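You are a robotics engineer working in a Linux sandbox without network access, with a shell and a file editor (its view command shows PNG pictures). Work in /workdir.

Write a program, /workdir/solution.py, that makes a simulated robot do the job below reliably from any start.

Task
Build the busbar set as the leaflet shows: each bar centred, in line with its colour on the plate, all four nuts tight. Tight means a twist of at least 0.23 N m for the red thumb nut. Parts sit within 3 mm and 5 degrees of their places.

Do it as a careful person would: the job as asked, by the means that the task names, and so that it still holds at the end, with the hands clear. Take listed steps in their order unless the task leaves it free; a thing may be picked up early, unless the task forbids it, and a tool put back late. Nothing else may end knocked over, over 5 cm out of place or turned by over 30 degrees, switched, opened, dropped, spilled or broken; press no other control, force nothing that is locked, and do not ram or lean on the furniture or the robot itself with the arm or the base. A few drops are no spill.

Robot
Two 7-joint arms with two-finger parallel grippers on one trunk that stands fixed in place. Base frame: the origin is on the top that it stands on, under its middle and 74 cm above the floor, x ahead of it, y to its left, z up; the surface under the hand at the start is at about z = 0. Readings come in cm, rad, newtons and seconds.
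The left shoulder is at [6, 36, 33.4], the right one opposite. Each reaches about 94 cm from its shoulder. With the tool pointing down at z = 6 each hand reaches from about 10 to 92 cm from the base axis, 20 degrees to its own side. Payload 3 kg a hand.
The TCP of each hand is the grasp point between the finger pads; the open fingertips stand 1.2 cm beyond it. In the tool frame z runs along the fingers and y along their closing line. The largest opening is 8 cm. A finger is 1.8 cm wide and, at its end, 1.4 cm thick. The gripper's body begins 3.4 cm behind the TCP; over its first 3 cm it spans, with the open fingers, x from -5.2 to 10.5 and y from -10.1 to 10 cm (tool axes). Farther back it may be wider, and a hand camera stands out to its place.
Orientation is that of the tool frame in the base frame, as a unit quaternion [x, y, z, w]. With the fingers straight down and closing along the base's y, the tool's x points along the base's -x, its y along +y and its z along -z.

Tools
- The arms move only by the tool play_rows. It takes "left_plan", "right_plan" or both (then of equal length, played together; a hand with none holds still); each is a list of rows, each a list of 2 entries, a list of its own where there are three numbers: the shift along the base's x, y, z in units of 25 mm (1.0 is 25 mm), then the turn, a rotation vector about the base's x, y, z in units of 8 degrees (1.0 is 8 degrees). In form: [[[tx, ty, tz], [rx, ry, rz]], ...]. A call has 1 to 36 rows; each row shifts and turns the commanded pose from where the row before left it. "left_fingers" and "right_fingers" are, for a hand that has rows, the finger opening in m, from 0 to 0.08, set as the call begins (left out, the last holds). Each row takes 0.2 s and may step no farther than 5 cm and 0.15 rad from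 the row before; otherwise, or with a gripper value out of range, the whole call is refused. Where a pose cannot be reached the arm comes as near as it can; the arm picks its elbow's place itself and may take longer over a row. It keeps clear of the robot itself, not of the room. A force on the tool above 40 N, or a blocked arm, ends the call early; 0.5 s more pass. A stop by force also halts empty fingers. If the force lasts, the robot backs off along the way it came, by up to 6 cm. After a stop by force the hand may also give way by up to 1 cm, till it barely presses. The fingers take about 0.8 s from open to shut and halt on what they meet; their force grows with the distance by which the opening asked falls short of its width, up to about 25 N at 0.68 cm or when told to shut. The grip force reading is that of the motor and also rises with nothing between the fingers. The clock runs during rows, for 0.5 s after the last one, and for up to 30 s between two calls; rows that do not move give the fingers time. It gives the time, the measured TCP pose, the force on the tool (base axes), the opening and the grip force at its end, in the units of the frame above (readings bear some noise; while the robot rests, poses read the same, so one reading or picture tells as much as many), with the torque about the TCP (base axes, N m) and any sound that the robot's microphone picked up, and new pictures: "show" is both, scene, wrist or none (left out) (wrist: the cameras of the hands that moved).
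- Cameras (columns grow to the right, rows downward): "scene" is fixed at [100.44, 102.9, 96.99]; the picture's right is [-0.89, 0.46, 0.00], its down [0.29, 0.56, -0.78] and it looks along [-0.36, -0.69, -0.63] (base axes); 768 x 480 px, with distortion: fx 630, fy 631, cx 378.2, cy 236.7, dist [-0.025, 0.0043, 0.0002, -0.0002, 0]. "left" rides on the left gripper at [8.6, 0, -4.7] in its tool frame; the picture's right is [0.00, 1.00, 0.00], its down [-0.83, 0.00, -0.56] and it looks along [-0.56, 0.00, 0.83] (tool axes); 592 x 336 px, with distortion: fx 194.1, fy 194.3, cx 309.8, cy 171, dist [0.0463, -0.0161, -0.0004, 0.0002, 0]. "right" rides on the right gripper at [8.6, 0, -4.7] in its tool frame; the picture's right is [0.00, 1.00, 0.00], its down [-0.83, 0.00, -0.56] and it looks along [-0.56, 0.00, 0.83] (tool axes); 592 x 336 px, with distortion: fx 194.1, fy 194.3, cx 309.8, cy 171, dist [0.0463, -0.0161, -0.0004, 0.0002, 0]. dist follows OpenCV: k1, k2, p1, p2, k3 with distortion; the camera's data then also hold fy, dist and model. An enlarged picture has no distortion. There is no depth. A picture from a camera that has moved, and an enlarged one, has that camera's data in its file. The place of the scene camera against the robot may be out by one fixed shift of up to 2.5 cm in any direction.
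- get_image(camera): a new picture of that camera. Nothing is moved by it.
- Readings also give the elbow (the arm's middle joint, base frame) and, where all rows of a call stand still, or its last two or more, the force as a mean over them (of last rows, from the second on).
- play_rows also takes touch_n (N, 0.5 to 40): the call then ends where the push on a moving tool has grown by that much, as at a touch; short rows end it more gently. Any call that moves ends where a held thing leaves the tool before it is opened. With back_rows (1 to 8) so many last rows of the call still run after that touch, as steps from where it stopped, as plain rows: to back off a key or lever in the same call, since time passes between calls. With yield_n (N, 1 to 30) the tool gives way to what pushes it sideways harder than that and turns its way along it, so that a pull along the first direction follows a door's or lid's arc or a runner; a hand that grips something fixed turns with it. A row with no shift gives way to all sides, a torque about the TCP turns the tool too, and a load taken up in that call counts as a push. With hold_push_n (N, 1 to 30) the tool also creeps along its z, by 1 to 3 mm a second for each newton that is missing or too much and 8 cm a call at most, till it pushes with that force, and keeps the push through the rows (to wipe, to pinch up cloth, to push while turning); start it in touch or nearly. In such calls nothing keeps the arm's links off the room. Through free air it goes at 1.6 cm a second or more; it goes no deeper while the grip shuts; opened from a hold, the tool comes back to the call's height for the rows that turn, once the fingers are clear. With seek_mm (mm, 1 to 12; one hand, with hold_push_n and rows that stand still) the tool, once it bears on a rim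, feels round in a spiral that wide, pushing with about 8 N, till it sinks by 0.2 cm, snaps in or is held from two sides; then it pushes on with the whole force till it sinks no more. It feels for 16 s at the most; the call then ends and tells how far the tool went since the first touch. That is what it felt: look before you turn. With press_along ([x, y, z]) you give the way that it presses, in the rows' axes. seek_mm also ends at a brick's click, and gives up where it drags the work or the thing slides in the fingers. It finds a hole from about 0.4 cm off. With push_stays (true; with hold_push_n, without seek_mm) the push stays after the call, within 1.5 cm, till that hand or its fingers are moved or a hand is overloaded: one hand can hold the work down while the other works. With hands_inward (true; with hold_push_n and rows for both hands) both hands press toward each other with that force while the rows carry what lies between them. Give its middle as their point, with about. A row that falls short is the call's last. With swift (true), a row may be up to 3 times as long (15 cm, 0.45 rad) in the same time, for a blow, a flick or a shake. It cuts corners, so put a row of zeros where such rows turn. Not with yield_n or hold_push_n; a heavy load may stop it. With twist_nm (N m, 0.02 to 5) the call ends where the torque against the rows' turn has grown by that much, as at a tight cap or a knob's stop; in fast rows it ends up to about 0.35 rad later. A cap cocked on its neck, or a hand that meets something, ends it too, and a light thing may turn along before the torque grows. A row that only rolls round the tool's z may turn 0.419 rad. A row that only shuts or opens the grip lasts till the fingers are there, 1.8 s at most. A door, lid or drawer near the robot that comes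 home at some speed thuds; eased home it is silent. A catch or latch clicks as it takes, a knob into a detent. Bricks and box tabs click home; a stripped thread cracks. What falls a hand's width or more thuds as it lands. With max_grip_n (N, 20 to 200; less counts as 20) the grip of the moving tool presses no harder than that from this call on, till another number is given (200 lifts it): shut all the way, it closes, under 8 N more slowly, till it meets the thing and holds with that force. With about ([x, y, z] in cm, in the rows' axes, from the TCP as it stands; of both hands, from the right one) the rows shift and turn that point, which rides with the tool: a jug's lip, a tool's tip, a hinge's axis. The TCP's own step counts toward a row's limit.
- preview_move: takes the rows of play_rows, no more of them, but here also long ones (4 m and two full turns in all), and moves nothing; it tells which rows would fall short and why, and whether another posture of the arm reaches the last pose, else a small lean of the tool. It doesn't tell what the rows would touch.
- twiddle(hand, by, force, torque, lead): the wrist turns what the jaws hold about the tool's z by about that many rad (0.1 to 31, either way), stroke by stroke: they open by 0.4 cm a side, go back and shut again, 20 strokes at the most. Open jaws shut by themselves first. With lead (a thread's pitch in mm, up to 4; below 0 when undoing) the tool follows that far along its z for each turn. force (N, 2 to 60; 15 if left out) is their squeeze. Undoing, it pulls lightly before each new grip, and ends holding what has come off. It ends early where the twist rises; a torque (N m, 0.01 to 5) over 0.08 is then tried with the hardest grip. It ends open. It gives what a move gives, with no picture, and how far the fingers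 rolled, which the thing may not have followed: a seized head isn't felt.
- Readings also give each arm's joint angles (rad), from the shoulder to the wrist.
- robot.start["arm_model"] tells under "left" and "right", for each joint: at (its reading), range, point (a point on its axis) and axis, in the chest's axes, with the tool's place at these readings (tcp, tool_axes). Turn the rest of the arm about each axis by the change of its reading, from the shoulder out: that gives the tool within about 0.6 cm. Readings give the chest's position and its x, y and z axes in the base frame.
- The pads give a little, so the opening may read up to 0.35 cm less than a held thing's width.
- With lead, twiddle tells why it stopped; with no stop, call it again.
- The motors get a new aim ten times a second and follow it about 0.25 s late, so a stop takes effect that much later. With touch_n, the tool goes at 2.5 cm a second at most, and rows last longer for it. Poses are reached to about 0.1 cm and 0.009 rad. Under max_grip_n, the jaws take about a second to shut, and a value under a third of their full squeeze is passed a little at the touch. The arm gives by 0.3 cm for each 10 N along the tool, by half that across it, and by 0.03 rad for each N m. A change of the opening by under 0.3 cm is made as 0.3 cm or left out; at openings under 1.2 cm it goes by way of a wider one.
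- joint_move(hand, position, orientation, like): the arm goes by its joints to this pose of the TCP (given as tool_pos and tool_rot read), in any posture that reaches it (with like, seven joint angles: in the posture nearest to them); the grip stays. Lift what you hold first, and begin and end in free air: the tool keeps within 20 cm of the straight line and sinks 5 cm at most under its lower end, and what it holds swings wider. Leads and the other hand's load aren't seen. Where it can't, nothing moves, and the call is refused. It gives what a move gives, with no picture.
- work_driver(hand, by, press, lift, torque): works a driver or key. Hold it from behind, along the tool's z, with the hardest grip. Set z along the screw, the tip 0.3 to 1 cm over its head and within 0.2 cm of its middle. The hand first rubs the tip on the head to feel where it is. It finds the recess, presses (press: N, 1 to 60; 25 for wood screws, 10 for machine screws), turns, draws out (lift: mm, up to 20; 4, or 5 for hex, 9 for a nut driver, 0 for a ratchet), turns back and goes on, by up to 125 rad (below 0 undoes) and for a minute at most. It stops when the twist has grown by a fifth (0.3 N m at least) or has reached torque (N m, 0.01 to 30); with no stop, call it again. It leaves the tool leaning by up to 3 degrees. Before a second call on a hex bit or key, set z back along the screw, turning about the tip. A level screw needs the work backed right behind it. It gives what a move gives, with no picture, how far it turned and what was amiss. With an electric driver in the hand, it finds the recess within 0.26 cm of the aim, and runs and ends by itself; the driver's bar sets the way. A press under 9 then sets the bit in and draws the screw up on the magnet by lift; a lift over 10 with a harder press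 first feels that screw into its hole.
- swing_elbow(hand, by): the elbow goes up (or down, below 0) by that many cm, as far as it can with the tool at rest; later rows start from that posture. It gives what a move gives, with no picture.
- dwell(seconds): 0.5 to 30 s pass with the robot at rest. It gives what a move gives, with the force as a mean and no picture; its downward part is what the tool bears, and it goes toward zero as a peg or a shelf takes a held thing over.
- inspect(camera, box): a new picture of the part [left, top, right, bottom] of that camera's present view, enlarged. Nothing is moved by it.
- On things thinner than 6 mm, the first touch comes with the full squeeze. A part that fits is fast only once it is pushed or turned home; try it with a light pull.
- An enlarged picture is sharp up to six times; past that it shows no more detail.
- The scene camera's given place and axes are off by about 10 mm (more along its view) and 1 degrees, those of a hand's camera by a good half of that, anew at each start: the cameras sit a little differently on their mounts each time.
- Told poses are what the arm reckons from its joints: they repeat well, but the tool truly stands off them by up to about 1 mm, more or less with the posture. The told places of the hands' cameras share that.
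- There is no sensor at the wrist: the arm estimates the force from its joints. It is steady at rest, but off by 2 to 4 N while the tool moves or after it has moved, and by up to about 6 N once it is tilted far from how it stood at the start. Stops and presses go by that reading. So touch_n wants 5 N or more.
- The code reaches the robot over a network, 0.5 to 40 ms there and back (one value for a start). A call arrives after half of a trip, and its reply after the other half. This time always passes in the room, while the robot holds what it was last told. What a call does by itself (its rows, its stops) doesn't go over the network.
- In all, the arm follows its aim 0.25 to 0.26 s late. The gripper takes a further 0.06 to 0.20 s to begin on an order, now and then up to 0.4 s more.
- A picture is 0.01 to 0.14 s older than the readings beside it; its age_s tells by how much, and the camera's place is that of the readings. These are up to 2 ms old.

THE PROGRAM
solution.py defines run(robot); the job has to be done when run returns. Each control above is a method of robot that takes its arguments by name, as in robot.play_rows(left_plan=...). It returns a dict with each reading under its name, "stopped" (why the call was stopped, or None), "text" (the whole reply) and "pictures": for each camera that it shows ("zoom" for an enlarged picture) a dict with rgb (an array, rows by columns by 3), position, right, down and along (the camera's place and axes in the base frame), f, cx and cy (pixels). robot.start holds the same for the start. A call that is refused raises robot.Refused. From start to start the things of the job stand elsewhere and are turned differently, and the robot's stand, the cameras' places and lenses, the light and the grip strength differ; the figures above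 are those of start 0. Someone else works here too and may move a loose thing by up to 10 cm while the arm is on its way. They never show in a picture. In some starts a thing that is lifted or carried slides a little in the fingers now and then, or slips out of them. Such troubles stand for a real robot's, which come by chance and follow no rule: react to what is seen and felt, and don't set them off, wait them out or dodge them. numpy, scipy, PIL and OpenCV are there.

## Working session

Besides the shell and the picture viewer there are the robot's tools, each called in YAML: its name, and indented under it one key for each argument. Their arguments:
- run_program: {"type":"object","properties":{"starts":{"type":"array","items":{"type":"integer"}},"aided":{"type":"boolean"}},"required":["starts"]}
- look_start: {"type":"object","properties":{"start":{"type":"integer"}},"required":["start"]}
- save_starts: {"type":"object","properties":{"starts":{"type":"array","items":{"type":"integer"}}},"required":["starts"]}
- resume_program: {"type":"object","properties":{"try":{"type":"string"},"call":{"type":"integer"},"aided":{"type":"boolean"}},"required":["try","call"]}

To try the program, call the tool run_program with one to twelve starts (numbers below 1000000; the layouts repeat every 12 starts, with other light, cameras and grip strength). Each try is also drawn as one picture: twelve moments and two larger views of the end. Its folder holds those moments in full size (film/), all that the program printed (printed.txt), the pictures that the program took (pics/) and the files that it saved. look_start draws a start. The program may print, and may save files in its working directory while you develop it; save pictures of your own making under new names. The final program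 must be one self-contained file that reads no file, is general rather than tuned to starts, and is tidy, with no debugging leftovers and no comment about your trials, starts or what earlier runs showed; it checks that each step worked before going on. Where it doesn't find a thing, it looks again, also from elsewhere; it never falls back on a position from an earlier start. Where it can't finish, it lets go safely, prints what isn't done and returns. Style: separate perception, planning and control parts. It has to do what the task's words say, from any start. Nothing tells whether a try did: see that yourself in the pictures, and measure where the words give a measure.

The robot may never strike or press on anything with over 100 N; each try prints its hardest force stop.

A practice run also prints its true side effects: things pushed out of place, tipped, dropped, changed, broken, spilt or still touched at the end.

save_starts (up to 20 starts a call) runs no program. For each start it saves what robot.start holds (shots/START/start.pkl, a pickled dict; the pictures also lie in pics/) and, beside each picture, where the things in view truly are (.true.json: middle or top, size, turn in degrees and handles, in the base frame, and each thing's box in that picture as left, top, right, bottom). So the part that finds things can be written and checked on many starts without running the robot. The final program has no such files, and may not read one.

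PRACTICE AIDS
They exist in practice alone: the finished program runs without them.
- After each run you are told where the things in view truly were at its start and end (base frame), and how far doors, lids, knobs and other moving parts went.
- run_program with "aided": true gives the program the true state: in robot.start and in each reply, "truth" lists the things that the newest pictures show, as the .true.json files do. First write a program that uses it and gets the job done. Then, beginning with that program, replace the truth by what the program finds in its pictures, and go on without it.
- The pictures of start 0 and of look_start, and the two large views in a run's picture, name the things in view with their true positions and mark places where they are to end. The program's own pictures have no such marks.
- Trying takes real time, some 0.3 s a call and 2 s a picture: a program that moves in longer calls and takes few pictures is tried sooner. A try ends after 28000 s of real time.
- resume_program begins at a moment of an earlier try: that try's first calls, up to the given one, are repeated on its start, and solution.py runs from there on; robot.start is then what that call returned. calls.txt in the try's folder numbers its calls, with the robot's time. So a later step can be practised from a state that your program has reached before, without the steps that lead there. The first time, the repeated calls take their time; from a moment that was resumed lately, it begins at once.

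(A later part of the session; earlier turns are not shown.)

```bash
cd /workdir && cat src/e_job.py
```

```text
# ======================================================================================
# The job
# ======================================================================================

class Trouble(Exception):
    """A step did not work."""


class Job:
    """Keeps track of where things are, and fills the jig's seats one by one."""

    def __init__(self, robot):
        self.arms = [Arm(robot, "left"), Arm(robot, "right")]
        self.jigs = {}              # the jig's pose as each arm reckons it
        self.leaflet = None
        self.loose, self.rack = [], []          # parts
        self.steps, self.built = [], []         # seats
        self.active = self.arms[0]              # the arm that worked last
        self.held = None                        # a grasp

    # ---- Knowing where things are ----

    def fixed(self, arm):
        jig = self.jigs[arm.side]
        return [Part(JIG, jig, 1), Part(LEAFLET, self.leaflet, 1)] \
            + [Part(seat.shape, jig @ seat.pose, 1) for seat in self.built]

    def go(self, arm, goal, opening=None):
        """Takes an arm across the table, with the other one out of its way."""
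        self.park(self.other(arm))
        self.active = arm
        return self.travel(arm, goal, opening)

    def other(self, arm):
        return self.arms[arm is self.arms[0]]

    def park(self, arm):
        if not arm.is_at(PARKS[arm.side]) and self.travel(arm, PARKS[arm.side]):
            arm.unwind()

    def travel(self, arm, goal, opening=None):
        def follow(end):
            if arm.posture is not PLAIN:
                return arm.move(*plan_route(arm.pose, end, arm.posture.height - 0.5, None), opening=opening)
            height = CARRY + self.held.hold[2, 3] if self.held and self.held.arm is arm else TRANSIT
            return arm.move(*plan_route(arm.pose, end, height, self.leaflet), opening=opening)

        wanted = arm.posture_for(goal)
        for posture in (PLAIN, wanted):
            if arm.posture not in (posture, wanted):
                if not (follow(arm.gate(arm.posture)) and arm.change_posture(posture)):
                    return False
        return follow(goal) and arm.is_at(goal)

    def survey(self):
        """Finds the jig, calibrates both cameras on it, and looks over the table."""
        jig = self.first_sight(self.arms[0])
        for arm in self.arms:
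            views = self.calibrate(arm, jig)
            jig = self.jigs[arm.side]
            if self.leaflet is None:
                self.steps = plan_steps(lane_colours(views[0], jig))
                self.leaflet = self.sight_leaflet(arm, jig)
            self.look_over(arm, LOOKOUTS[0], list(GRIPS))
        self.rack = plan_rack(self.loose)

    def first_sight(self, arm):
        for y, yaw in ((0, 0), (-12, -20), (14, 0), (0, -60)):
            self.go(arm, downward((50, y, 26), yaw, 20))
            fit = find_jig(arm.look(), (45, y))
            if fit and merit(fit) > 0.45:
                return pose((*fit.pose[:2, 3], PLATE_HEIGHT), heading(fit.pose))
        raise Trouble("the jig was not found")

    def calibrate(self, arm, jig):
        """Looks at the jig from several sides, which tells how the camera sits on its mount."""
        sightings, views = [], []
        for y, yaw in ((-8, 0), (8, 0), (2, -90), (0, -165), (-4, -45), (0, -130), (3, 20)):
            self.go(arm, downward(jig[:3, 3] + (0, arm.sign * y, 17), arm.sign * yaw))
            view = arm.look()
            p = search(view, JIG, jig, spread((2, 2, 1.2), (0, 0, 2)), spread([0.4] * 3, [1] * 3))
            fit = refine([view], JIG, p, spread((2, 2, 1), (2, 2, 10)), reaches=(5, 4, 3, 2, 2))
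            if fit.quality > 0.65:
                sightings.append((view.told, inverse(view.camera) @ fit.pose))
                views.append(view)
            if len(views) >= 4:
                mount, where, miss = solve_mount(sightings, jig)
                if miss < 2.5:
                    for view in views:
                        view.camera = view.told @ mount
                    arm.mount, arm.balance, self.jigs[arm.side] = mount, plate_balance(views[0], where), where
                    return views
        raise Trouble(f"the {arm.side} camera's pictures of the jig do not agree")

    def sight_leaflet(self, arm, jig):
        for y, tilt in ((0, -10), (8, -20), (-8, -20)):
            self.go(arm, downward(jig[:3, 3] + (0, y, 19), -arm.sign * 165, tilt))
            fit = find_leaflet(arm.look(), jig)
            if fit.quality > 0.65:
                return fit.pose
        raise Trouble("the leaflet was not found")

    def note(self, arm, view, shape, middle, radius):
        """Adds the parts of this shape that a picture shows to the loose ones, and returns them."""
        fixed = self.fixed(arm)
        fits = locate(view, shape, stock_rest(shape), middle, radius, bulk_of(fixed), 3 if radius < 20 else 7)
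        parts = consistent([Part(shape, fit.pose, merit(fit)) for fit in fits
                            if merit(fit) > (0.3 if shape is NUT else 0.55)], fixed)
        self.loose = consistent(self.loose + parts, fixed)
        return parts

    def look_over(self, arm, lookouts, shapes):
        for lookout in lookouts[arm.side]:
            self.go(arm, lookout, opening=8)
            view = arm.look()
            for shape in shapes:
                self.note(arm, view, shape, lookout[:2, 3], 28)

    def search_round(self, shape, point):
        """Seeks a part that may lie any way, and adds it to the loose ones if a closer look bears it out."""
        arm = self.arms[int(point[1] < -3)]
        known = self.fixed(arm) + self.loose
        surroundings = solids_of(known), [part.pose for part in known if part.shape is shape]

        def look_round(middle, points=None):
            return [arm.look(points) for view in plan_views(arm, middle) if self.go(arm, view, opening=8)]

        def parts_in(views, middle, radius):
            return [Part(shape, righted(shape, fit.pose), merit(fit))
                    for fit in locate_fallen(views, shape, np.array(middle[:2]), radius, *surroundings)
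                    if merit(fit) > 0.4 and -0.1 < (fit.pose @ shape.middle)[2, 3] < CARRY]

        wide = look_round(point)
        for guess in parts_in(wide, point, 22)[:3]:
            close = look_round(centre_of(guess), corners(shape, guess.pose, 2))
            for part in parts_in(close + wide * (shape is not NUT), centre_of(guess), 6)[:1]:
                if part.merit > 0.65:
                    self.loose.append(part)
                    return

    def others(self, part):
        return [other for other in self.loose
                if other.shape is not part.shape or np.linalg.norm(centre_of(other) - centre_of(part)) > 0.8]

    def obstacles(self, part):
        return bulk_of(self.fixed(self.active) + self.rack + COLUMNS + self.others(part))

    def searches(self, shape):
        """Looks for parts of this shape ever more widely, pausing after each look."""
        yield
        for lookouts in LOOKOUTS:
            for arm in (self.active, self.other(self.active)):
                yield self.look_over(arm, lookouts, [shape])
        for point in DISTRICTS:
            yield self.search_round(shape, point)

    def find(self, seat):
        """The grasp of a loose part for this seat; one that has fallen comes first."""
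        def appeal(grasp):
            way = gap(grasp.part.pose, self.jigs[grasp.arm.side] @ seat.pose)[0]
            return (grasp.room + min(grasp.part.merit, 0.75) + (grasp.room > 0 and not is_at_rest(grasp.part))
                    - 0.02 * abs(grasp.hold[0, 3]) - 0.015 * way * (seat.shape is NUT))

        for _ in self.searches(seat.shape):
            grasps = [plan_grasp(self.arms, part, self.obstacles(part))
                      for part in self.loose if part.shape is seat.shape]
            if grasps:
                return max(grasps, key=appeal)
        raise Trouble(f"no {seat.shape.name} was found")

    # ---- Taking a part ----

    def follow(self, grasp):
        """Looks down on a part that someone may have moved, and plans its grasp anew."""
        arm, part = grasp.arm, grasp.part
        self.go(arm, overview(arm, tool_of(grasp)), opening=8)
        self.loose = self.others(part)
        seen = self.note(arm, arm.look(), part.shape, part.pose[:2, 3], 13)
        if not seen:
            raise Trouble(f"the {part.shape.name} is not where it was seen")
        part = min(seen, key=lambda p: gap(p.pose, grasp.part.pose)[0])
        return plan_grasp([arm], part, self.obstacles(part))

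    def aim(self, grasp, blockers):
        """The grasp as a close picture corrects it; None if the part does not lie there that way."""
        shape, p = grasp.part.shape, grasp.part.pose
        view = grasp.arm.look(corners(shape, p, 1.5))
        fit = fit_lying(view, shape, p, 0.8, blockers)
        if fit.quality < 0.6 or fit.colour < 0.25 or gap(fit.pose, p)[0] > 0.6 \
                or true_roll([view], shape, fit.pose, blockers):
            return None
        return grasp._replace(part=grasp.part._replace(pose=fit.pose))

    def approach(self, grasp):
        """Brings the open fingers over the part."""
        for _ in range(4 if is_at_rest(grasp.part) else 1):
            if is_at_rest(grasp.part):
                grasp = self.follow(grasp)
            tool = tool_of(grasp)
            if not self.go(grasp.arm, backed(tool, max(2.0, 7.2 - tool[2, 3])), opening=grasp.opening):
                raise Trouble(f"the hand did not get over the {grasp.part.shape.name}")
            aimed = self.aim(grasp, solids_of(self.fixed(grasp.arm) + self.others(grasp.part)))
            if aimed:
                return aimed
        self.loose = self.others(grasp.part)
        raise Trouble(f"the {grasp.part.shape.name} is not where it was seen")

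    def take(self, grasp):
        """Goes down on the part and shuts the fingers; on a flat one as deep as its ground lets them."""
        arm, shape, tool = grasp.arm, grasp.part.shape, tool_of(grasp)
        flat = roll_of(grasp.hold) and shape.size[1] < 1
        self.loose = self.others(grasp.part)

        def above():
            return -(inverse(tool) @ arm.pose)[2, 3]

        arm.move(backed(tool, above()))
        arm.feel(backed(arm.pose, -above() - 0.6 * flat), force=7, step=0.4 if is_at_rest(grasp.part) else 0.2)
        if above() > (0.45 if flat else 0.2):
            arm.withdraw(3)
            raise Trouble(f"the fingers met something on their way to the {shape.name}")
        arm.set_fingers(0)
        if abs(arm.opening - grip_width(shape, grasp.hold)) > 0.4 or arm.opening < EMPTY:
            arm.set_fingers(grasp.opening)
            arm.withdraw(3)
            raise Trouble(f"the fingers missed the {shape.name}")
        self.held = grasp._replace(hold=grasp.hold @ pose((inverse(tool) @ arm.pose)[:3, 3] * (1, 0, 1)))

    def hand_over(self):
        """Passes a part that is held from the wrong side to the other hand, a quarter roll further round."""
        giver, shape = self.held.arm, self.held.part.shape
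        meeting, hold = plan_handover(giver, shape, self.held.hold)
        self.check_grip()
        self.go(giver, meeting @ self.held.hold)
        part = Part(shape, self.look_at_held()[1] @ pose(yaw=180), 1)
        grasp = Grasp(self.other(giver), part, hold, grip_width(shape, hold) + 1.8)
        if not (self.travel(grasp.arm, backed(tool_of(grasp), 15), grasp.opening)
                and grasp.arm.move(backed(tool_of(grasp), 3), step=1.5)):
            raise Trouble(f"the other hand did not get to the {shape.name}")
        self.take(self.aim(grasp, placed_boxes(hand_boxes(giver.opening), giver.pose)) or grasp)
        giver.set_fingers(giver.opening + 2)
        giver.withdraw(15)

    def check_grip(self):
        if self.held.arm.opening < EMPTY:
            raise Trouble(f"the {self.held.part.shape.name} has slipped out of the fingers")

    def look_at_held(self, points=None):
        """Measures how the part sits in the fingers; returns the picture and the part's pose."""
        arm, shape = self.held.arm, self.held.part.shape
        self.check_grip()
        view = arm.look(points)
        fit = fit_held(view, shape, arm.pose, self.held.hold)
        if fit.quality < 0.5:
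            raise Trouble(f"the {shape.name} does not sit in the fingers as it should")
        self.held = self.held._replace(hold=inverse(fit.pose) @ arm.pose)
        return view, fit.pose

    # ---- Putting it in its seat ----

    def sight_jig(self, arm, view, part, doubt):
        blockers = placed_boxes(solids_of(self.fixed(arm)[2:] + [part]), np.eye(4), 0.08)
        return refine([view], JIG, self.jigs[arm.side], spread((1, 1, 0.4), (1, 1, 3)) * doubt, blockers).pose

    def align(self, place, height):
        """Holds the part exactly over a place on the jig; returns that place as the camera saw it."""
        arm, shape = self.held.arm, self.held.part.shape
        ends = np.array([(-1, 0, 0), (1, 0, 0)]) * (0 if shape is NUT else STUD_Y)
        for _ in range(2):
            view, p = self.look_at_held()
            goal = self.sight_jig(arm, view, Part(shape, p, 1), 0.01 if shape is NUT else 0.05) @ place
            if np.abs(carry(inverse(goal) @ p, ends) - ends)[:, :2].max() < 0.06:
                break
            arm.move(raised(goal, height) @ self.held.hold)
        return goal

    def insert(self, seat):
        arm, jig = self.held.arm, self.jigs[self.held.arm.side]
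        place = seat.pose @ plan_turn(arm, seat.shape, jig @ seat.pose, self.held.hold,
                                      placed_boxes(LEAFLET.bulk, self.leaflet))
        height = seat.entry + 0.6 - seat.pose[2, 3]
        self.check_grip()
        self.go(arm, raised(jig @ place, CARRY - (jig @ place)[2, 3]) @ self.held.hold)
        self.look_at_held()
        for _ in range(3):
            arm.feel(raised(jig @ place, height) @ self.held.hold)
            goal = self.align(place, height)
            level = (goal @ self.held.hold)[2, 3]
            arm.lower(level - (0.3 if seat.shape is NUT else 0.1))
            for _ in range(2):
                if arm.pose[2, 3] > level + 0.25 and arm.opening > EMPTY:
                    arm.seek(0.4 if seat.shape is NUT else 0.2)
            self.check_grip()
            if arm.pose[2, 3] < level + 0.25:
                return
            arm.rise(level + height + 0.3 - arm.pose[2, 3], step=1.0)
        raise Trouble(f"the {seat.shape.name} does not go into its seat")

    def release(self):
        arm, grip = self.held.arm, GRIPS[self.held.part.shape]
        arm.set_fingers(grip.width + grip.spare)
        self.held = None
        arm.rise(3, step=1.0)

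    def measure(self, arm, seat):
        """Where a picture from above shows the part against its seat; None if it is not near there."""
        self.go(arm, overview(arm, arm.pose), opening=8)
        view = arm.look()
        jig = self.sight_jig(arm, view, Part(seat.shape, self.jigs[arm.side] @ seat.pose, 1), 0.1)
        neighbours = [Part(other.shape, jig @ other.pose, 1) for other in self.built if other is not seat]
        fit = fit_seated(view, seat.shape, jig @ seat.pose, placed_boxes(solids_of(neighbours), np.eye(4), -0.05))
        return inverse(jig @ seat.pose) @ fit.pose if fit.quality > 0.55 else None

    def nudge(self, arm, seat, along):
        """Slides a barrier, or a bar by its end, along its slots to the middle."""
        grip, goal = GRIPS[seat.shape], self.jigs[arm.side] @ seat.pose
        hold = downward(grip.height * Z, 0)
        spot = goal @ pose((along + 11.4 * arm.sign * (seat.shape is not BARRIER)) * X)
        grasp = Grasp(arm, Part(seat.shape, spot @ plan_turn(arm, seat.shape, spot, hold, []), 1), hold,
                      grip.width + grip.spare)
        self.go(arm, backed(tool_of(grasp), 3), opening=grasp.opening)
        self.take(grasp)
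        arm.move(pose(0.1 * Z - along * goal[:3, 0]) @ arm.pose)
        self.release()

    def confirm(self, arm, seat):
        for last in (False, False, True):
            offset = self.measure(arm, seat)
            if offset is None or np.linalg.norm(offset[1:3, 3]) > 0.3 or gap(offset, np.eye(4))[1] > 3:
                break
            if seat.entry < STUD_TOP and abs(offset[0, 3]) > 0.14 and not last:
                self.nudge(arm, seat, offset[0, 3])
            elif abs(offset[0, 3]) < 0.25:
                print(f"{seat.name}: {10 * np.linalg.norm(offset[:3, 3]):.1f} mm from its place")
                return
        raise Trouble(f"the {seat.name} is not in its place")

    # ---- The nuts ----

    def sight_nut(self, arm, seat):
        """The nut between the open fingers: its height over the plate, and the angle of its ribs."""
        jig = self.jigs[arm.side]
        p = raised(jig @ seat.pose, arm.pose[2, 3] - GRIPS[NUT].height - (jig @ seat.pose)[2, 3])
        view = arm.look(corners(NUT, p, 1.5))
        p = search(view, NUT, p, spread((0.1, 0.1, 0.9), (0, 0, 0)), spread([0.1] * 3, [1] * 3))
        fit = refine([view], NUT, p, spread((0.04, 0.04, 1), (1, 1, 0.01)), prior=jig @ seat.pose)
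        if fit.quality < 0.5:
            raise Trouble(f"{seat.name} is not on its stud")
        return (inverse(jig) @ fit.pose)[2, 3], rib_angle(view, fit.pose)

    def run_down(self, seat):
        """Screws the held nut down to just above the shroud: one that bears alone would tilt its clamp."""
        arm, self.held = self.held.arm, None
        start = self.sight_nut(arm, seat)[0]
        left = (THREAD_TOP - NUT_SEAT - 0.1) / THREAD_PITCH * 360
        for _ in range(6):
            left -= arm.screw(left)
            if left < 60:
                break
        print("run down", start, self.sight_nut(arm, seat)[0], left)
        arm.rise(3)
        if arm.is_wound():
            self.park(arm)

    def tighten(self, seat, limit):
        """Turns a nut stroke by stroke, up to the limit or till it is tight and stands against the
        fingers. Returns the torque that it bore last, and whether it has turned."""
        arm = self.arms[int(seat.pose[1, 3] < 0)]
        goal, hold = self.jigs[arm.side] @ pose((*seat.pose[:2, 3], NUT_SEAT)), downward(GRIPS[NUT].height * Z, 0)
        tool = goal @ plan_turn(arm, NUT, goal, hold, []) @ pose(yaw=-STROKE / 2) @ hold
        self.go(arm, raised(tool, 2), opening=4.5)
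        arm.lower(tool[2, 3], step=0.5)
        angle, idle, turned = self.sight_nut(arm, seat)[1], [], []
        for _ in range(10):
            idle += [arm.roll(-STROKE / 7) for _ in range(7)]
            arm.set_fingers(0)
            torques, bore = [0.0, 0.0], 0.0
            while len(torques) < 16 and bore < limit:
                torques.append(arm.roll(STROKE / 14) - np.mean(idle))
                bore = np.mean(sorted(torques)[-3:])
            grip = arm.reply[arm.side + "_finger_force"]
            arm.set_fingers(4.5)
            arm.move(tool)
            before, angle = angle, self.sight_nut(arm, seat)[1]
            turned.append(abs(wrap(before - angle - 3, 360 / RIBS)) > 6)
            print("   ", seat.name, np.round(torques[2:], 2), round(np.mean(idle), 2), round(bore, 2), grip, round((before - angle + 3) % 30 - 3, 1), np.round(idle[-7:], 2))
            if bore > limit or (bore > TIGHT and not turned[-1]):
                break
        arm.rise(3)
        return bore, any(turned)

    def tighten_all(self):
        """Snugs the nuts crosswise, then goes round till none of them turns any more."""
        nuts = [seat for seat in self.built if seat.shape is NUT]
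        for seat in nuts:
            self.tighten(seat, SNUG)
        for _ in range(5):
            torques, turned = zip(*[self.tighten(seat, AMPLE) for seat in nuts])
            if not any(turned):
                break
        return torques

    # ---- The whole job, and getting over mishaps ----

    def fill(self, seat, grasp):
        self.make_room(grasp)
        self.take(self.approach(grasp))
        self.held.arm.rise(2.5, step=0.8)
        while roll_of(self.held.hold):
            if seat.shape is NUT:
                raise Trouble("the nut stood on its rim and has to be laid flat")
            self.hand_over()
        self.insert(seat)
        if seat.shape is NUT:
            self.run_down(seat)
        else:
            self.release()
            self.confirm(self.active, seat)
        self.built.append(seat)

    def make_room(self, grasp):
        """Draws a part that lies too close to its neighbour aside with the shut fingertips."""
        arm, part = grasp.arm, grasp.part
        shift = plan_drag(grasp, self.obstacles(part))
        if shift is None:
            return
        tool = downward(centre_of(part) + FINGERTIP * Z, heading(tool_of(grasp) @ FLIP))
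        self.go(arm, raised(tool, 4), opening=0)
        arm.lower(tool[2, 3] - 0.3)
        arm.drag(shift)
        arm.rise(3)
        self.loose = self.others(part)
        raise Trouble(f"the {part.shape.name} left the fingers no room and was drawn aside")

    def put_down(self):
        """Lays the held part on a free spot; a nut that is held by its rim's sides tips over flat."""
        arm, shape, hold = self.held.arm, self.held.part.shape, self.held.hold
        tool = plan_clearing(arm, shape, hold, 42 if shape is NUT and roll_of(hold) else 0,
                             self.obstacles(self.held.part))
        self.go(arm, raised(tool, 8))
        arm.lower(tool[2, 3] - 0.3)
        self.held = None
        arm.set_fingers(arm.opening + 1.5)
        arm.rise(4, step=1.0)

    def recover(self, shape):
        """Frees the hand and finds out where the part lies now."""
        if self.held and self.held.arm.opening > EMPTY:
            self.put_down()
        self.held = None
        self.search_round(shape, self.active.pose[:2, 3])

    def build(self, step):
        """Fills the seats of one step, first those whose parts are easy to get at."""
        for _ in range(len(step) + MISHAPS):
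            waiting = [seat for seat in step if not self.is_built(seat)]
            if not waiting:
                return
            for seat in waiting:
                grasp = self.find(seat)
                if grasp.room > 0:
                    break
            try:
                self.fill(seat, grasp)
            except Trouble as trouble:
                print(f"{seat.name}: {trouble}; trying again")
                self.recover(seat.shape)
        raise Trouble("too many mishaps in one step")

    def is_built(self, seat):
        return any(seat is other for other in self.built)


def run(robot):
    job = Job(robot)
    try:
        job.survey()
        for step in job.steps:
            job.build(step)
        _dump(job, f"state{_N[0]}.pkl")
        print(job.tighten_all())
    except Trouble as trouble:
        print(trouble)
```

```bash
cd /workdir && cat src/b_perception.py
```

```text
# ======================================================================================
# Perception
# ======================================================================================

# What a fit gave: the pose, the share of the visible edges that the picture bears out, the share of
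# the coloured faces that have their colour, how much of the part was in view, and the pose's error.
Fit = namedtuple("Fit", "pose quality colour seen error")

DIRECTIONS = 8


def ramp(value, zero, one):
    return np.clip((value - zero) / (one - zero), 0, 1)


class View:
    """A picture without distortion, with the place of its camera."""

    def __init__(self, picture, mount, balance, blockers=()):
        axes = np.array([picture[k] for k in ("right", "down", "along")], float).T
        self.told = frame(picture["position"], Rotation.from_matrix(axes).as_matrix())
        self.camera = self.told @ mount
        self.focal, self.centre = picture["f"], np.array([picture["cx"], picture["cy"]])
        self.image = cv2.GaussianBlur((picture["rgb"] * balance).astype(np.float32), (0, 0), 0.8)
        self.size = np.array(self.image.shape[1::-1])
        self.blockers = list(blockers)
        self.slopes = [cv2.Sobel(self.image, cv2.CV_32F, *d, scale=0.125) for d in ((1, 0), (0, 1))]
        self.noise = max(0.7, float(np.percentile(np.linalg.norm(self.slopes[0][::2, ::2], axis=2), 40)))
        self.cache = {}

    @property
    def eye(self):
        return self.camera[:3, 3]

    def project(self, points):
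        """Pixels and depths of points of the base frame."""
        local = carry(inverse(self.camera), points)
        depth = np.maximum(local[..., 2], 1e-3)
        return self.centre + self.focal * local[..., :2] / depth[..., None], depth

    def contains(self, pixels, border=3):
        return ((pixels > border) & (pixels < self.size - 1 - border)).all(-1)

    def sample(self, pixels, image=None):
        pixels = pixels.astype(np.float32)
        return cv2.remap(self.image if image is None else image, pixels[..., 0], pixels[..., 1],
                         cv2.INTER_LINEAR)

    def colour_map(self, name):
        """For each pixel, from 0 to about 1, how well it has the named colour."""
        if "hsv" not in self.cache:
            self.cache["hsv"] = cv2.split(cv2.cvtColor(self.image / 255, cv2.COLOR_RGB2HSV))
        hue, saturation, value = self.cache["hsv"]

        def tint(middle, width, least):
            return ramp(np.abs(wrap(hue - middle)), 1.6 * width, width) * ramp(saturation, 0.6 * least, least) \
                * ramp(value, 0.08, 0.16)

        def grey():
            """The clamps' bluish grey counts for more than that of the plate."""
            blueness = (self.image[..., 2] - self.image[..., 0]) / (self.image[..., 2] + self.image[..., 0] + 1)
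            return np.maximum(ramp(saturation, 0.16, 0.08), tint(225, 45, 0.01) * ramp(saturation, 0.4, 0.3)) \
                * ramp(value, 0.12, 0.2) * (0.7 + ramp(blueness, 0.01, 0.04) * ramp(blueness, 0.1, 0.07))

        makers = {
            "red": lambda: tint(2, 11, 0.35),
            "brown": lambda: tint(12, 8, 0.3),
            "copper": lambda: tint(22, 6, 0.45),
            "yellow": lambda: tint(52, 11, 0.55),
            "green": lambda: tint(100, 27, 0.22),
            "blue": lambda: tint(222, 25, 0.42),
            "black": lambda: ramp(value / np.percentile(value, 65), 0.55, 0.4) * ramp(saturation, 0.55, 0.35),
            "grey": grey,
            "mark": lambda: np.max([self.colour_map(c) for c in BAR_COLOURS], axis=0),
        }
        if name not in self.cache:
            self.cache[name] = makers[name]().astype(np.float32)
        return self.cache[name]

    def edge_maps(self, radius):
        """For each direction of an edge's normal, from 0 to 1, how clear an edge lies within the radius."""
        if radius not in self.cache:
            if radius:
                kernel = np.ones((2 * radius + 1,) * 2, np.uint8)
                maps = [cv2.blur(cv2.dilate(m, kernel), kernel.shape) for m in self.edge_maps(0)]
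            else:
                angles = np.arange(DIRECTIONS) * np.pi / DIRECTIONS
                across = [np.linalg.norm(float(np.cos(a)) * self.slopes[0] + float(np.sin(a)) * self.slopes[1], axis=2)
                          for a in angles]
                clear = [np.maximum(across[k] - across[k - DIRECTIONS // 2] - self.noise, 0)
                         for k in range(DIRECTIONS)]
                maps = [c / (c + 5 * self.noise) for c in clear]
            self.cache[radius] = np.array(maps, np.float32)
        return self.cache[radius]

    def edges_of(self, shape, p, blockers):
        """The shape's visible edge points (in its own frame), their normals in the picture, their
        weights, and the share of its outline that they make up."""
        points, directions, weights = shape.outline(carry(inverse(p), self.eye))
        world = carry(p, points)
        pixels, depth = self.project(world)
        along = self.project(carry(p, points + 0.01 * directions))[0] - pixels
        keep = self.contains(pixels) & (depth > 1) & ~hidden(world, self.eye, self.blockers + list(blockers))
        keep &= np.linalg.norm(along, axis=1) > 0.15 * 0.01 * self.focal / depth
        normals = unit(along[keep])[:, ::-1] * (-1, 1)
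        return points[keep], normals, weights[keep], weights[keep].sum() / max(weights.sum(), 1e-9)

    def swatches_of(self, shape, p, blockers):
        names, points = shape.swatches(carry(inverse(p), self.eye))
        world = carry(p, points)
        keep = self.contains(self.project(world)[0]) & ~hidden(world, self.eye, self.blockers + list(blockers))
        return names[keep], points[keep]

    def colour_share(self, names, world):
        pixels = np.round(self.project(world)[0]).astype(int).clip(0, self.size - 1)
        return float(np.mean([self.colour_map(n)[v, u] for n, (u, v) in zip(names, pixels)] or [0]))

    def nearest_edges(self, pixels, normals, reach):
        """How far along each normal the picture's edge lies, and whether there is one within reach."""
        steps = np.arange(-int(2 * reach.max()) - 3, int(2 * reach.max()) + 4) / 2
        line = pixels[:, None] + steps[None, :, None] * normals[:, None]
        sideways = 1.3 * normals[:, None, ::-1] * (-1, 1)
        profile = sum(self.sample(line + k * sideways) for k in (-1, 0, 1)) / 3
        slope = np.linalg.norm(profile[:, 2:] - profile[:, :-2], axis=2)
        before, here, after = slope[:, :-2], slope[:, 1:-1], slope[:, 2:]
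        offset = steps[2:-2] + 0.25 * (before - after) / np.minimum(before - 2 * here + after, -1e-6)
        peak = (here > before) & (here >= after) & (here > 1.8 * self.noise) & (np.abs(offset) <= reach[:, None])
        merit = np.where(peak, here / (1 + (1.5 * offset / reach[:, None]) ** 2), 0)
        rows, best = np.arange(len(pixels)), merit.argmax(1)
        return np.where(merit[rows, best] > 0, offset[rows, best], 0), merit[rows, best] > 0


def search(view, shape, p, span, step, blockers=(), about=(0, 0, 0)):
    """The pose on a grid round p (span and step: twists about a point of the part) that fits best."""
    points, normals, weights, _ = view.edges_of(shape, p, blockers)
    if len(points) < 12:
        return p
    thin = slice(None, None, len(points) // 260 + 1)
    points, normals, weights = points[thin], normals[thin], weights[thin]
    names, spots = (part[::2] for part in view.swatches_of(shape, p, blockers))
    colours = sorted(set(names))
    layer = np.r_[np.round(np.arctan2(normals[:, 1], normals[:, 0]) / np.pi * DIRECTIONS) % DIRECTIONS,
                  [DIRECTIONS + colours.index(n) for n in names]].astype(int)
    weights = np.r_[weights / weights.sum(), np.full(len(spots), 0.3 / max(len(spots), 1))]
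    points = np.vstack([points, spots]) - about
    pivot = p @ pose(about)
    depth = np.median(view.project(carry(pivot, points))[1])
    moving = span > 0
    for _ in range(2):
        ranges = [np.arange(-round(s / d), round(s / d) + 1) * d if s else [0.0] for s, d in zip(span, step)]
        grid = np.array(list(itertools.product(*ranges)))
        moved = points @ Rotation.from_rotvec(grid[:, 3:]).as_matrix().transpose(0, 2, 1) + grid[:, None, :3]
        pixels = np.round(view.project(carry(pivot, moved))[0]).clip(-1, view.size).astype(int)
        radius = int(np.clip(round(0.45 * step[:3][moving[:3]].max() * view.focal / depth), 0, 6))
        maps = np.concatenate([view.edge_maps(radius)] + [view.colour_map(c)[None] for c in colours])
        inside = pixels.clip(0, view.size - 1)
        values = np.where((inside == pixels).all(-1), maps[layer, inside[..., 1], inside[..., 0]], 0.2)
        pivot = pivot @ twist(grid[(values @ weights).argmax()])
        span, step = np.where(moving, step, 0), step / 3
    return pivot @ inverse(pose(about))


def refine(views, shape, p, doubt, blockers=(), prior=None, reaches=(3.5, 2.5, 2.0, 2.0)):
    """Fits the shape's edges to those of the pictures. doubt: how far it may be from the prior pose."""
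    prior = p if prior is None else prior
    for reach in reaches:
        found, seen = [], []
        for view in views:
            points, normals, weights, share = view.edges_of(shape, p, blockers)
            seen.append(share)
            if len(points) < 8:
                continue
            pixels, depth = view.project(carry(p, points))
            grain = np.hypot(1, 0.02 * view.focal / depth)
            offset, hit = view.nearest_edges(pixels, normals, reach * grain)
            found.append((view, points, normals, weights, pixels + offset[:, None] * normals, hit, grain))
        if not found:
            return Fit(p, 0.0, 0.0, 0.0, doubt)
        for _ in range(3):
            information = np.diag(doubt ** -2.0)
            pull = -untwist(inverse(prior) @ p) / doubt ** 2
            agreed = total = 0.0
            for view, points, normals, weights, targets, hit, grain in found:
                pixels, depth = view.project(carry(p, points))
                miss = ((pixels - targets) * normals).sum(1) / grain
                slope = np.c_[view.focal * normals, -((pixels - view.centre) * normals).sum(1)]
                slope = slope / (depth * grain)[:, None] @ view.camera[:3, :3].T @ p[:3, :3]
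                jacobian = np.c_[slope, np.cross(points, slope)]
                trust = hit * weights / (1 + (miss / (0.25 * reach)) ** 2)
                information += jacobian.T @ (trust[:, None] * jacobian)
                pull -= jacobian.T @ (trust * miss)
                agreed += weights @ (hit & (np.abs(miss) < 0.9))
                total += weights.sum()
            p = p @ twist(np.linalg.solve(information, pull))
    colour = max(view.colour_share(names, carry(p, spots))
                 for view in views for names, spots in [view.swatches_of(shape, p, blockers)])
    return Fit(p, agreed / total, colour, float(np.median(seen)), np.sqrt(np.diag(np.linalg.inv(information))))


def coloured_places(view, shape, rest, middle, radius, count):
    """Poses, best first, at which the colours of a shape that lies like `rest` show from above."""
    boxes = [(name, rest @ box.pose, np.abs(rest[:3, :3]) @ box.half) for name, box in shape.paint]
    height = np.median([p[2, 3] + half[2] for _, p, half in boxes])
    extent = max(np.linalg.norm(np.abs(p[:2, 3]) + half[:2]) for _, p, half in boxes) + 1.5
    cell = 0.4 if shape is JIG else 0.25
    half_kernel, half_map = round(extent / cell), round((radius + extent) / cell)
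    cells = np.stack(np.meshgrid(*[np.arange(-half_map, half_map + 1) * cell] * 2), -1)
    pixels = view.project(np.dstack([cells + middle[:2], np.full(cells.shape[:2], height)]))[0]
    maps = {name: view.sample(pixels.clip(-9, 2000), view.colour_map(name)) for name, _, _ in boxes}
    crop = slice(half_map - half_kernel, half_map + half_kernel + 1)
    best, best_yaw = np.zeros(cells.shape[:2], np.float32), np.zeros(cells.shape[:2])
    for yaw in np.arange(0, 180, 5.0) if shape is not NUT else (0.0,):
        local = cells[crop, crop] @ pose(yaw=yaw)[:2, :2]
        score = 0
        for name, image in maps.items():
            outside = np.min([(np.abs(local - p[:2, 3]) - half[:2]).max(-1) for n, p, half in boxes if n == name], 0)
            inner, band = ramp(outside, cell, -cell / 2), (outside > 0.4) & (outside < 1.4)
            kernel = inner / inner.sum() - 0.6 * band / band.sum()
            score = score + cv2.filter2D(image, -1, kernel.astype(np.float32), borderType=cv2.BORDER_CONSTANT)
        score = score / len(maps)
        best_yaw[score > best] = yaw
        best = np.maximum(best, score)
    best[np.linalg.norm(cells, axis=-1) > radius] = 0
    places = []
    while len(places) < count and best.max() > 0.15:
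        at = np.unravel_index(best.argmax(), best.shape)
        places.append(pose(np.r_[cells[at] + middle[:2], 0], best_yaw[at]) @ rest)
        local = np.abs((cells - cells[at]) @ pose(yaw=best_yaw[at])[:2, :2])
        best[(local[..., 0] < max(2.2, 0.5 * extent)) & (local[..., 1] < 2.2)] = 0
    return places


def level_twist(p, shift, turn):
    """A range or doubt for a part that lies flat, whichever of its axes is up: a shift in the plane
    and a turn about the vertical."""
    up = np.round(np.abs(p[2, :3]))
    return spread(shift * (1 - up), turn * up)


def fit_lying(view, shape, p, span, blockers=()):
    """Fits a part that lies on a level surface within `span` cm of the pose p."""
    turn = 0 if shape is NUT and abs(p[2, 2]) > 0.5 else min(6.0, 4 * span)
    p = search(view, shape, p, level_twist(p, span, turn), spread([span / 8] * 3, [max(turn, 1) / 3] * 3), blockers)
    return refine([view], shape, p, spread([0.1] * 3, [0.3] * 3) + level_twist(p, 3, 3 * turn), blockers)


def fit_seated(view, shape, seat, blockers):
    """Fits a part that should lie in its seat, but may have stuck above it."""
    down = fit_lying(view, shape, seat, 0.8, blockers)
    stuck = search(view, shape, raised(down.pose, 0.6), spread((0.8, 0.2, 0.4), (0, 4, 0)),
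                   spread([0.2] * 3, [1] * 3), blockers)
    stuck = refine([view], shape, stuck, spread((1, 1, 0.2), (0.3, 2, 2)), blockers)
    return stuck if stuck.quality > down.quality + 0.05 and stuck.pose[2, 3] > seat[2, 3] + 0.3 else down


def fit_held(view, shape, tool, hold):
    """Fits a part between the fingers. The pads fix three of its freedoms; in the others it may have slid."""
    def in_part(shifts, degrees):
        axes = np.round(np.abs(hold[:3, :3]))
        return spread(axes @ shifts, axes @ degrees)

    p, turning = tool @ inverse(hold), 0.4 if shape is NUT else 1
    slid = search(view, shape, p, in_part((1.5, 0, 1.05), (0, 16, 0)) * turning, spread([0.15] * 3, [2] * 3),
                  about=hold[:3, 3])
    slid = refine([view], shape, slid, in_part((0.3, 0.07, 0.15), (0.5, 1.0, 0.5)))
    stayed = refine([view], shape, p, in_part((0.04, 0.07, 0.05), (0.5, 0.3, 0.5)))
    return slid if slid.quality > stayed.quality + 0.05 else stayed


def merit(fit):
    return fit.quality * min(1.0, fit.colour / 0.7) * min(1.0, fit.seen / 0.6)


def locate(view, shape, rest, middle, radius, blockers=(), count=6):
    """Fits, best first, of the parts of this shape that lie like `rest` within the radius."""
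    fits = [fit_lying(view, shape, p, 1.0 if shape is NUT else 2.4, blockers)
            for p in coloured_places(view, shape, rest, np.asarray(middle, float), radius, count)]
    return distinct(shape, fits)


def pose_scores(views, shape, poses, blur):
    """How well the pictures' edges and colours bear out each of many poses."""
    edges = shape.edges[::len(shape.edges) // 110 + 1]
    grid = np.array(list(itertools.product(np.linspace(-0.9, 0.9, 12 // len(shape.paint)), (-0.7, 0.7), (-0.7, 0.7))))
    scores = np.zeros(len(poses))
    for view in views:
        local = (inverse(view.camera) @ poses).astype(np.float32)
        axes, origin = local[:, :3, :3].transpose(0, 2, 1), local[:, None, :3, 3]

        def read(maps, layer, points):
            pixels = np.round(view.centre + view.focal * points[..., :2] / np.maximum(points[..., 2:], 1)).astype(int)
            inside = pixels.clip(0, view.size - 1)
            return np.where((inside == pixels).all(-1), maps[layer, inside[..., 1], inside[..., 0]], 0.25)

        points, along = edges[:, :3] @ axes + origin, edges[:, 3:6] @ axes
        slope = along[..., :2] * points[..., 2:] - points[..., :2] * along[..., 2:]
        layer = np.round(np.arctan2(slope[..., 0], -slope[..., 1]) / np.pi * DIRECTIONS).astype(int) % DIRECTIONS
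        facing = np.minimum(*[(edges[:, k:k + 3] @ axes * points).sum(-1) for k in (6, 9)]) < 0
        weights = edges[:, 12] * facing + 1e-3
        scores += (read(view.edge_maps(blur), layer, points) * weights).sum(1) / weights.sum(1)
        scores += 0.6 * np.mean([read(view.colour_map(name)[None], 0, carry(box.pose, grid * box.half) @ axes + origin)
                                 for name, box in shape.paint], axis=(0, 2))
    return scores


def locate_fallen(views, shape, middle, radius, blockers, taken):
    """Fits, best first, of the parts of this shape within the radius, however they lie.

    taken: the poses of such parts that are known and to be left out.
    """
    centre, guesses = shape.middle, []
    for view, (roll, level) in itertools.product(views, ((0, 1), (90 * (shape is not SHROUD), 2), (0, 6))):
        for p in coloured_places(view, shape, raised(shape.rolled(roll), level), middle, radius, 6):
            ray = (p @ centre)[:3, 3] - view.eye
            line = np.array([frame(view.eye + ray * (height - view.eye[2]) / ray[2], (pose(yaw=yaw) @ p)[:3, :3])
                             for height in np.arange(0.3, 9, 0.5)
                             for yaw in (range(0, 180, 20) if shape is NUT else (0,))])
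            guesses.append(line[pose_scores(views, shape, line @ inverse(centre), 3).argmax()])
    chance = np.random.default_rng(0)
    for count, tries, scale, blur in [(54, 80, 1.0, 3)] * 3 + [(16, 100, 0.5, 2)] * 4 + [(10, 100, 0.2, 1)] * 4:
        doubt = scale * spread((0.3 + shape.size[0] / 25, 0.4, 0.4), (22, *[60 / shape.size[0]] * 2))
        ranked = []
        for p in guesses[:count]:
            steps = chance.normal(size=(tries, 6)) * doubt * (chance.random((tries, 6)) < 0.6)
            moves = np.tile(np.eye(4), (tries + 1, 1, 1))
            moves[1:, :3, 3], moves[1:, :3, :3] = steps[:, :3], Rotation.from_rotvec(steps[:, 3:]).as_matrix()
            scores = pose_scores(views, shape, p @ moves @ inverse(centre), blur)
            ranked.append((scores.max(), p @ moves[scores.argmax()]))
        guesses = []
        for _, p in sorted(ranked, key=lambda entry: -entry[0]):
            if sum(gap(p, other)[0] < 1 for other in guesses) < 3 \
                    and all(gap(p, known @ centre)[0] > 0.8 + 0.4 * shape.size[1] for known in taken):
                guesses.append(p)
    fits = distinct(shape, [fit_any_way(views, shape, p @ inverse(centre), blockers) for p in guesses])
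    return sorted(fits, reverse=True, key=lambda fit: merit(fit) + 0.2 * fit.seen
                  - 0.2 * (clearance(placed_boxes(shape.solids, fit.pose), blockers) < -0.25))


def fit_any_way(views, shape, p, blockers):
    """Fits a part near the pose p: as one that lies level if that does as well, else as one that leans."""
    up = np.abs(p[2, :3]).argmax()
    turn = np.cross(p[:3, up] * np.sign(p[2, up]), Z)
    level = frame((p @ shape.middle)[:3, 3], Rotation.from_rotvec(turn).as_matrix() @ p[:3, :3]) @ inverse(shape.middle)
    starts = [(p, spread([0.5] * 3, [8] * 3), 0.0)]
    if np.linalg.norm(turn) < 0.35:
        starts += [(raised(level, dz), spread([0.5] * 3, [0.2] * 3) + level_twist(level, 0, 8), 0.03)
                   for dz in (-0.25, 0, 0.25)]
    fits = []
    for start, doubt, favour in starts:
        fit = refine(views, shape, start, doubt, blockers)
        roll = true_roll(views, shape, fit.pose, blockers)
        if roll:
            fit = refine(views, shape, fit.pose @ shape.rolled(roll), spread([0.3] * 3, [0.5] * 3), blockers)
        fits.append((fit.quality + favour, fit))
    return max(fits, key=lambda entry: entry[0])[1]


def slot_contrast(view, shape, p, blockers):
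    """How much a picture shows of a beam's slots where the pose p has them."""
    slots = np.reshape(shape.slots, (-1, 6))
    points = carry(p, slots[:, :3])
    pixels = view.project(points + np.multiply.outer((-0.7, 0, 0.7), p[:3, 0])[:, None])[0]
    facing = (unit(view.eye - points) * (slots[:, 3:] @ p[:3, :3].T)).sum(1)
    seen = (facing > 0.2) & view.contains(pixels[1]) & ~hidden(points, view.eye, view.blockers + list(blockers))
    before, inside, after = view.sample(pixels).mean(-1)
    contrast = np.minimum(abs(inside - before), abs(inside - after)) - abs(before - after) - view.noise
    return np.tanh(contrast / (5 * view.noise))[seen].sum()


def true_roll(views, shape, p, blockers):
    """By how much a beam that fills the pose p is rolled against it, as its slots tell."""
    return max((0, 90, 180, 270) if shape.slots else (), default=0,
               key=lambda roll: sum(slot_contrast(view, shape, p @ shape.rolled(roll), blockers) + 2 * (roll == 0)
                                    for view in views))


def distinct(shape, fits):
    """The fits, best first, without those that overlap a better one."""
    kept = []
    for fit in sorted(fits, key=merit, reverse=True):
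        body = body_box(shape, fit.pose, 0.6 if shape.size[1] < 1 else -0.3)
        if all(separation(body, body_box(shape, other.pose)) > 0 for other in kept):
            kept.append(fit)
    return kept


def body_box(shape, p, margin=0.0):
    return Box(p @ shape.middle, shape.size / 2 + margin)


def corners(shape, p, margin):
    box = body_box(shape, p, margin)
    return carry(box.pose, np.array(list(itertools.product((-1, 1), repeat=3))) * box.half)


def find_jig(view, middle):
    """The jig in a picture of a camera that is not yet calibrated; its plain patches are towards -y."""
    doubt = spread((2, 2, 1), (2, 2, 10))
    fits = []
    for p in coloured_places(view, JIG, pose(PLATE_HEIGHT * Z), np.asarray(middle, float), 25, 3):
        p = search(view, JIG, p, spread((2, 2, 0.9), (0, 0, 4)), spread((0.4, 0.4, 0.45), (1, 1, 2)))
        fits += [refine([view], JIG, p @ pose(yaw=yaw), doubt, reaches=(5, 4, 3, 2, 2)) for yaw in (0, 180)]
    return max(fits, key=merit, default=None)


def find_leaflet(view, jig):
    """The leaflet, which stands behind the jig."""
    p = search(view, LEAFLET, jig @ pose((-18, 0, -PLATE_HEIGHT), 90), spread((16, 7, 0), (0, 0, 16)),
               spread((0.7, 0.7, 0.7), (2, 2, 2)))
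    return refine([view], LEAFLET, p, spread((2, 2, 0.2), (1, 0.3, 5)))


def plate_balance(view, jig):
    """Gains for the three channels that make the jig's plate grey."""
    spots = [(x, y, 0) for x in np.linspace(-8, 8, 9) for y in (-11.5, -2.5, 0, 2.5, 11.5)]
    pixels = view.project(carry(jig, spots))[0]
    colours = view.sample(pixels[view.contains(pixels)][None])[0]
    colours = colours[np.argsort(colours.sum(1))[:max(5, len(colours) * 2 // 3)]]
    return 1 / np.median(colours / colours.mean(1, keepdims=True), axis=0)


def lane_colours(view, jig):
    """The colours of the plate's patches, lane by lane."""
    offsets = np.array([(x, y, 0) for x in (-0.6, 0, 0.6) for y in (-0.4, 0, 0.4)])
    share = {(colour, x): view.colour_share([colour] * len(offsets), carry(jig, offsets + (x, PATCH_Y, 0)))
             for colour in BAR_COLOURS for x in LANES}
    return max(itertools.permutations(BAR_COLOURS), key=lambda order: sum(share[k] for k in zip(order, LANES)))


def rib_angle(view, nut):
    """How far a nut's ribs are turned against the x axis of its pose, within the pitch of the ribs."""
    angles, radii = np.meshgrid(np.radians(np.arange(0, 360, 1.5)), np.linspace(1.3, 1.62, 12))
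    rim = np.dstack([radii * np.cos(angles), radii * np.sin(angles), np.full(radii.shape, NUT.size[2])])
    reach = view.sample(view.project(carry(nut, rim))[0], view.colour_map("red"))
    return np.degrees(np.angle((reach * np.exp(1j * RIBS * angles)).sum())) / RIBS


def solve_mount(sightings, jig):
    """The camera's true place against its told one, and the jig's pose.

    sightings: pairs of the camera's told pose and the jig's pose in the camera's frame.
    """
    def unpack(x):
        return twist(x[:6]), pose((x[6], x[7], PLATE_HEIGHT), x[8], x[9], x[10])

    def misses(x):
        mount, where = unpack(x)
        each = [untwist(inverse(where) @ told @ mount @ seen) / spread([0.03] * 3, [0.1] * 3)
                for told, seen in sightings]
        return np.concatenate(each + [x[:6] / spread([0.6] * 3, [1.0] * 3), x[9:] / 0.1])

    solved = least_squares(misses, np.r_[np.zeros(6), jig[:2, 3], heading(jig), 0, 0], loss="soft_l1")
    return (*unpack(solved.x), float(np.sqrt(np.mean(solved.fun ** 2))))
```

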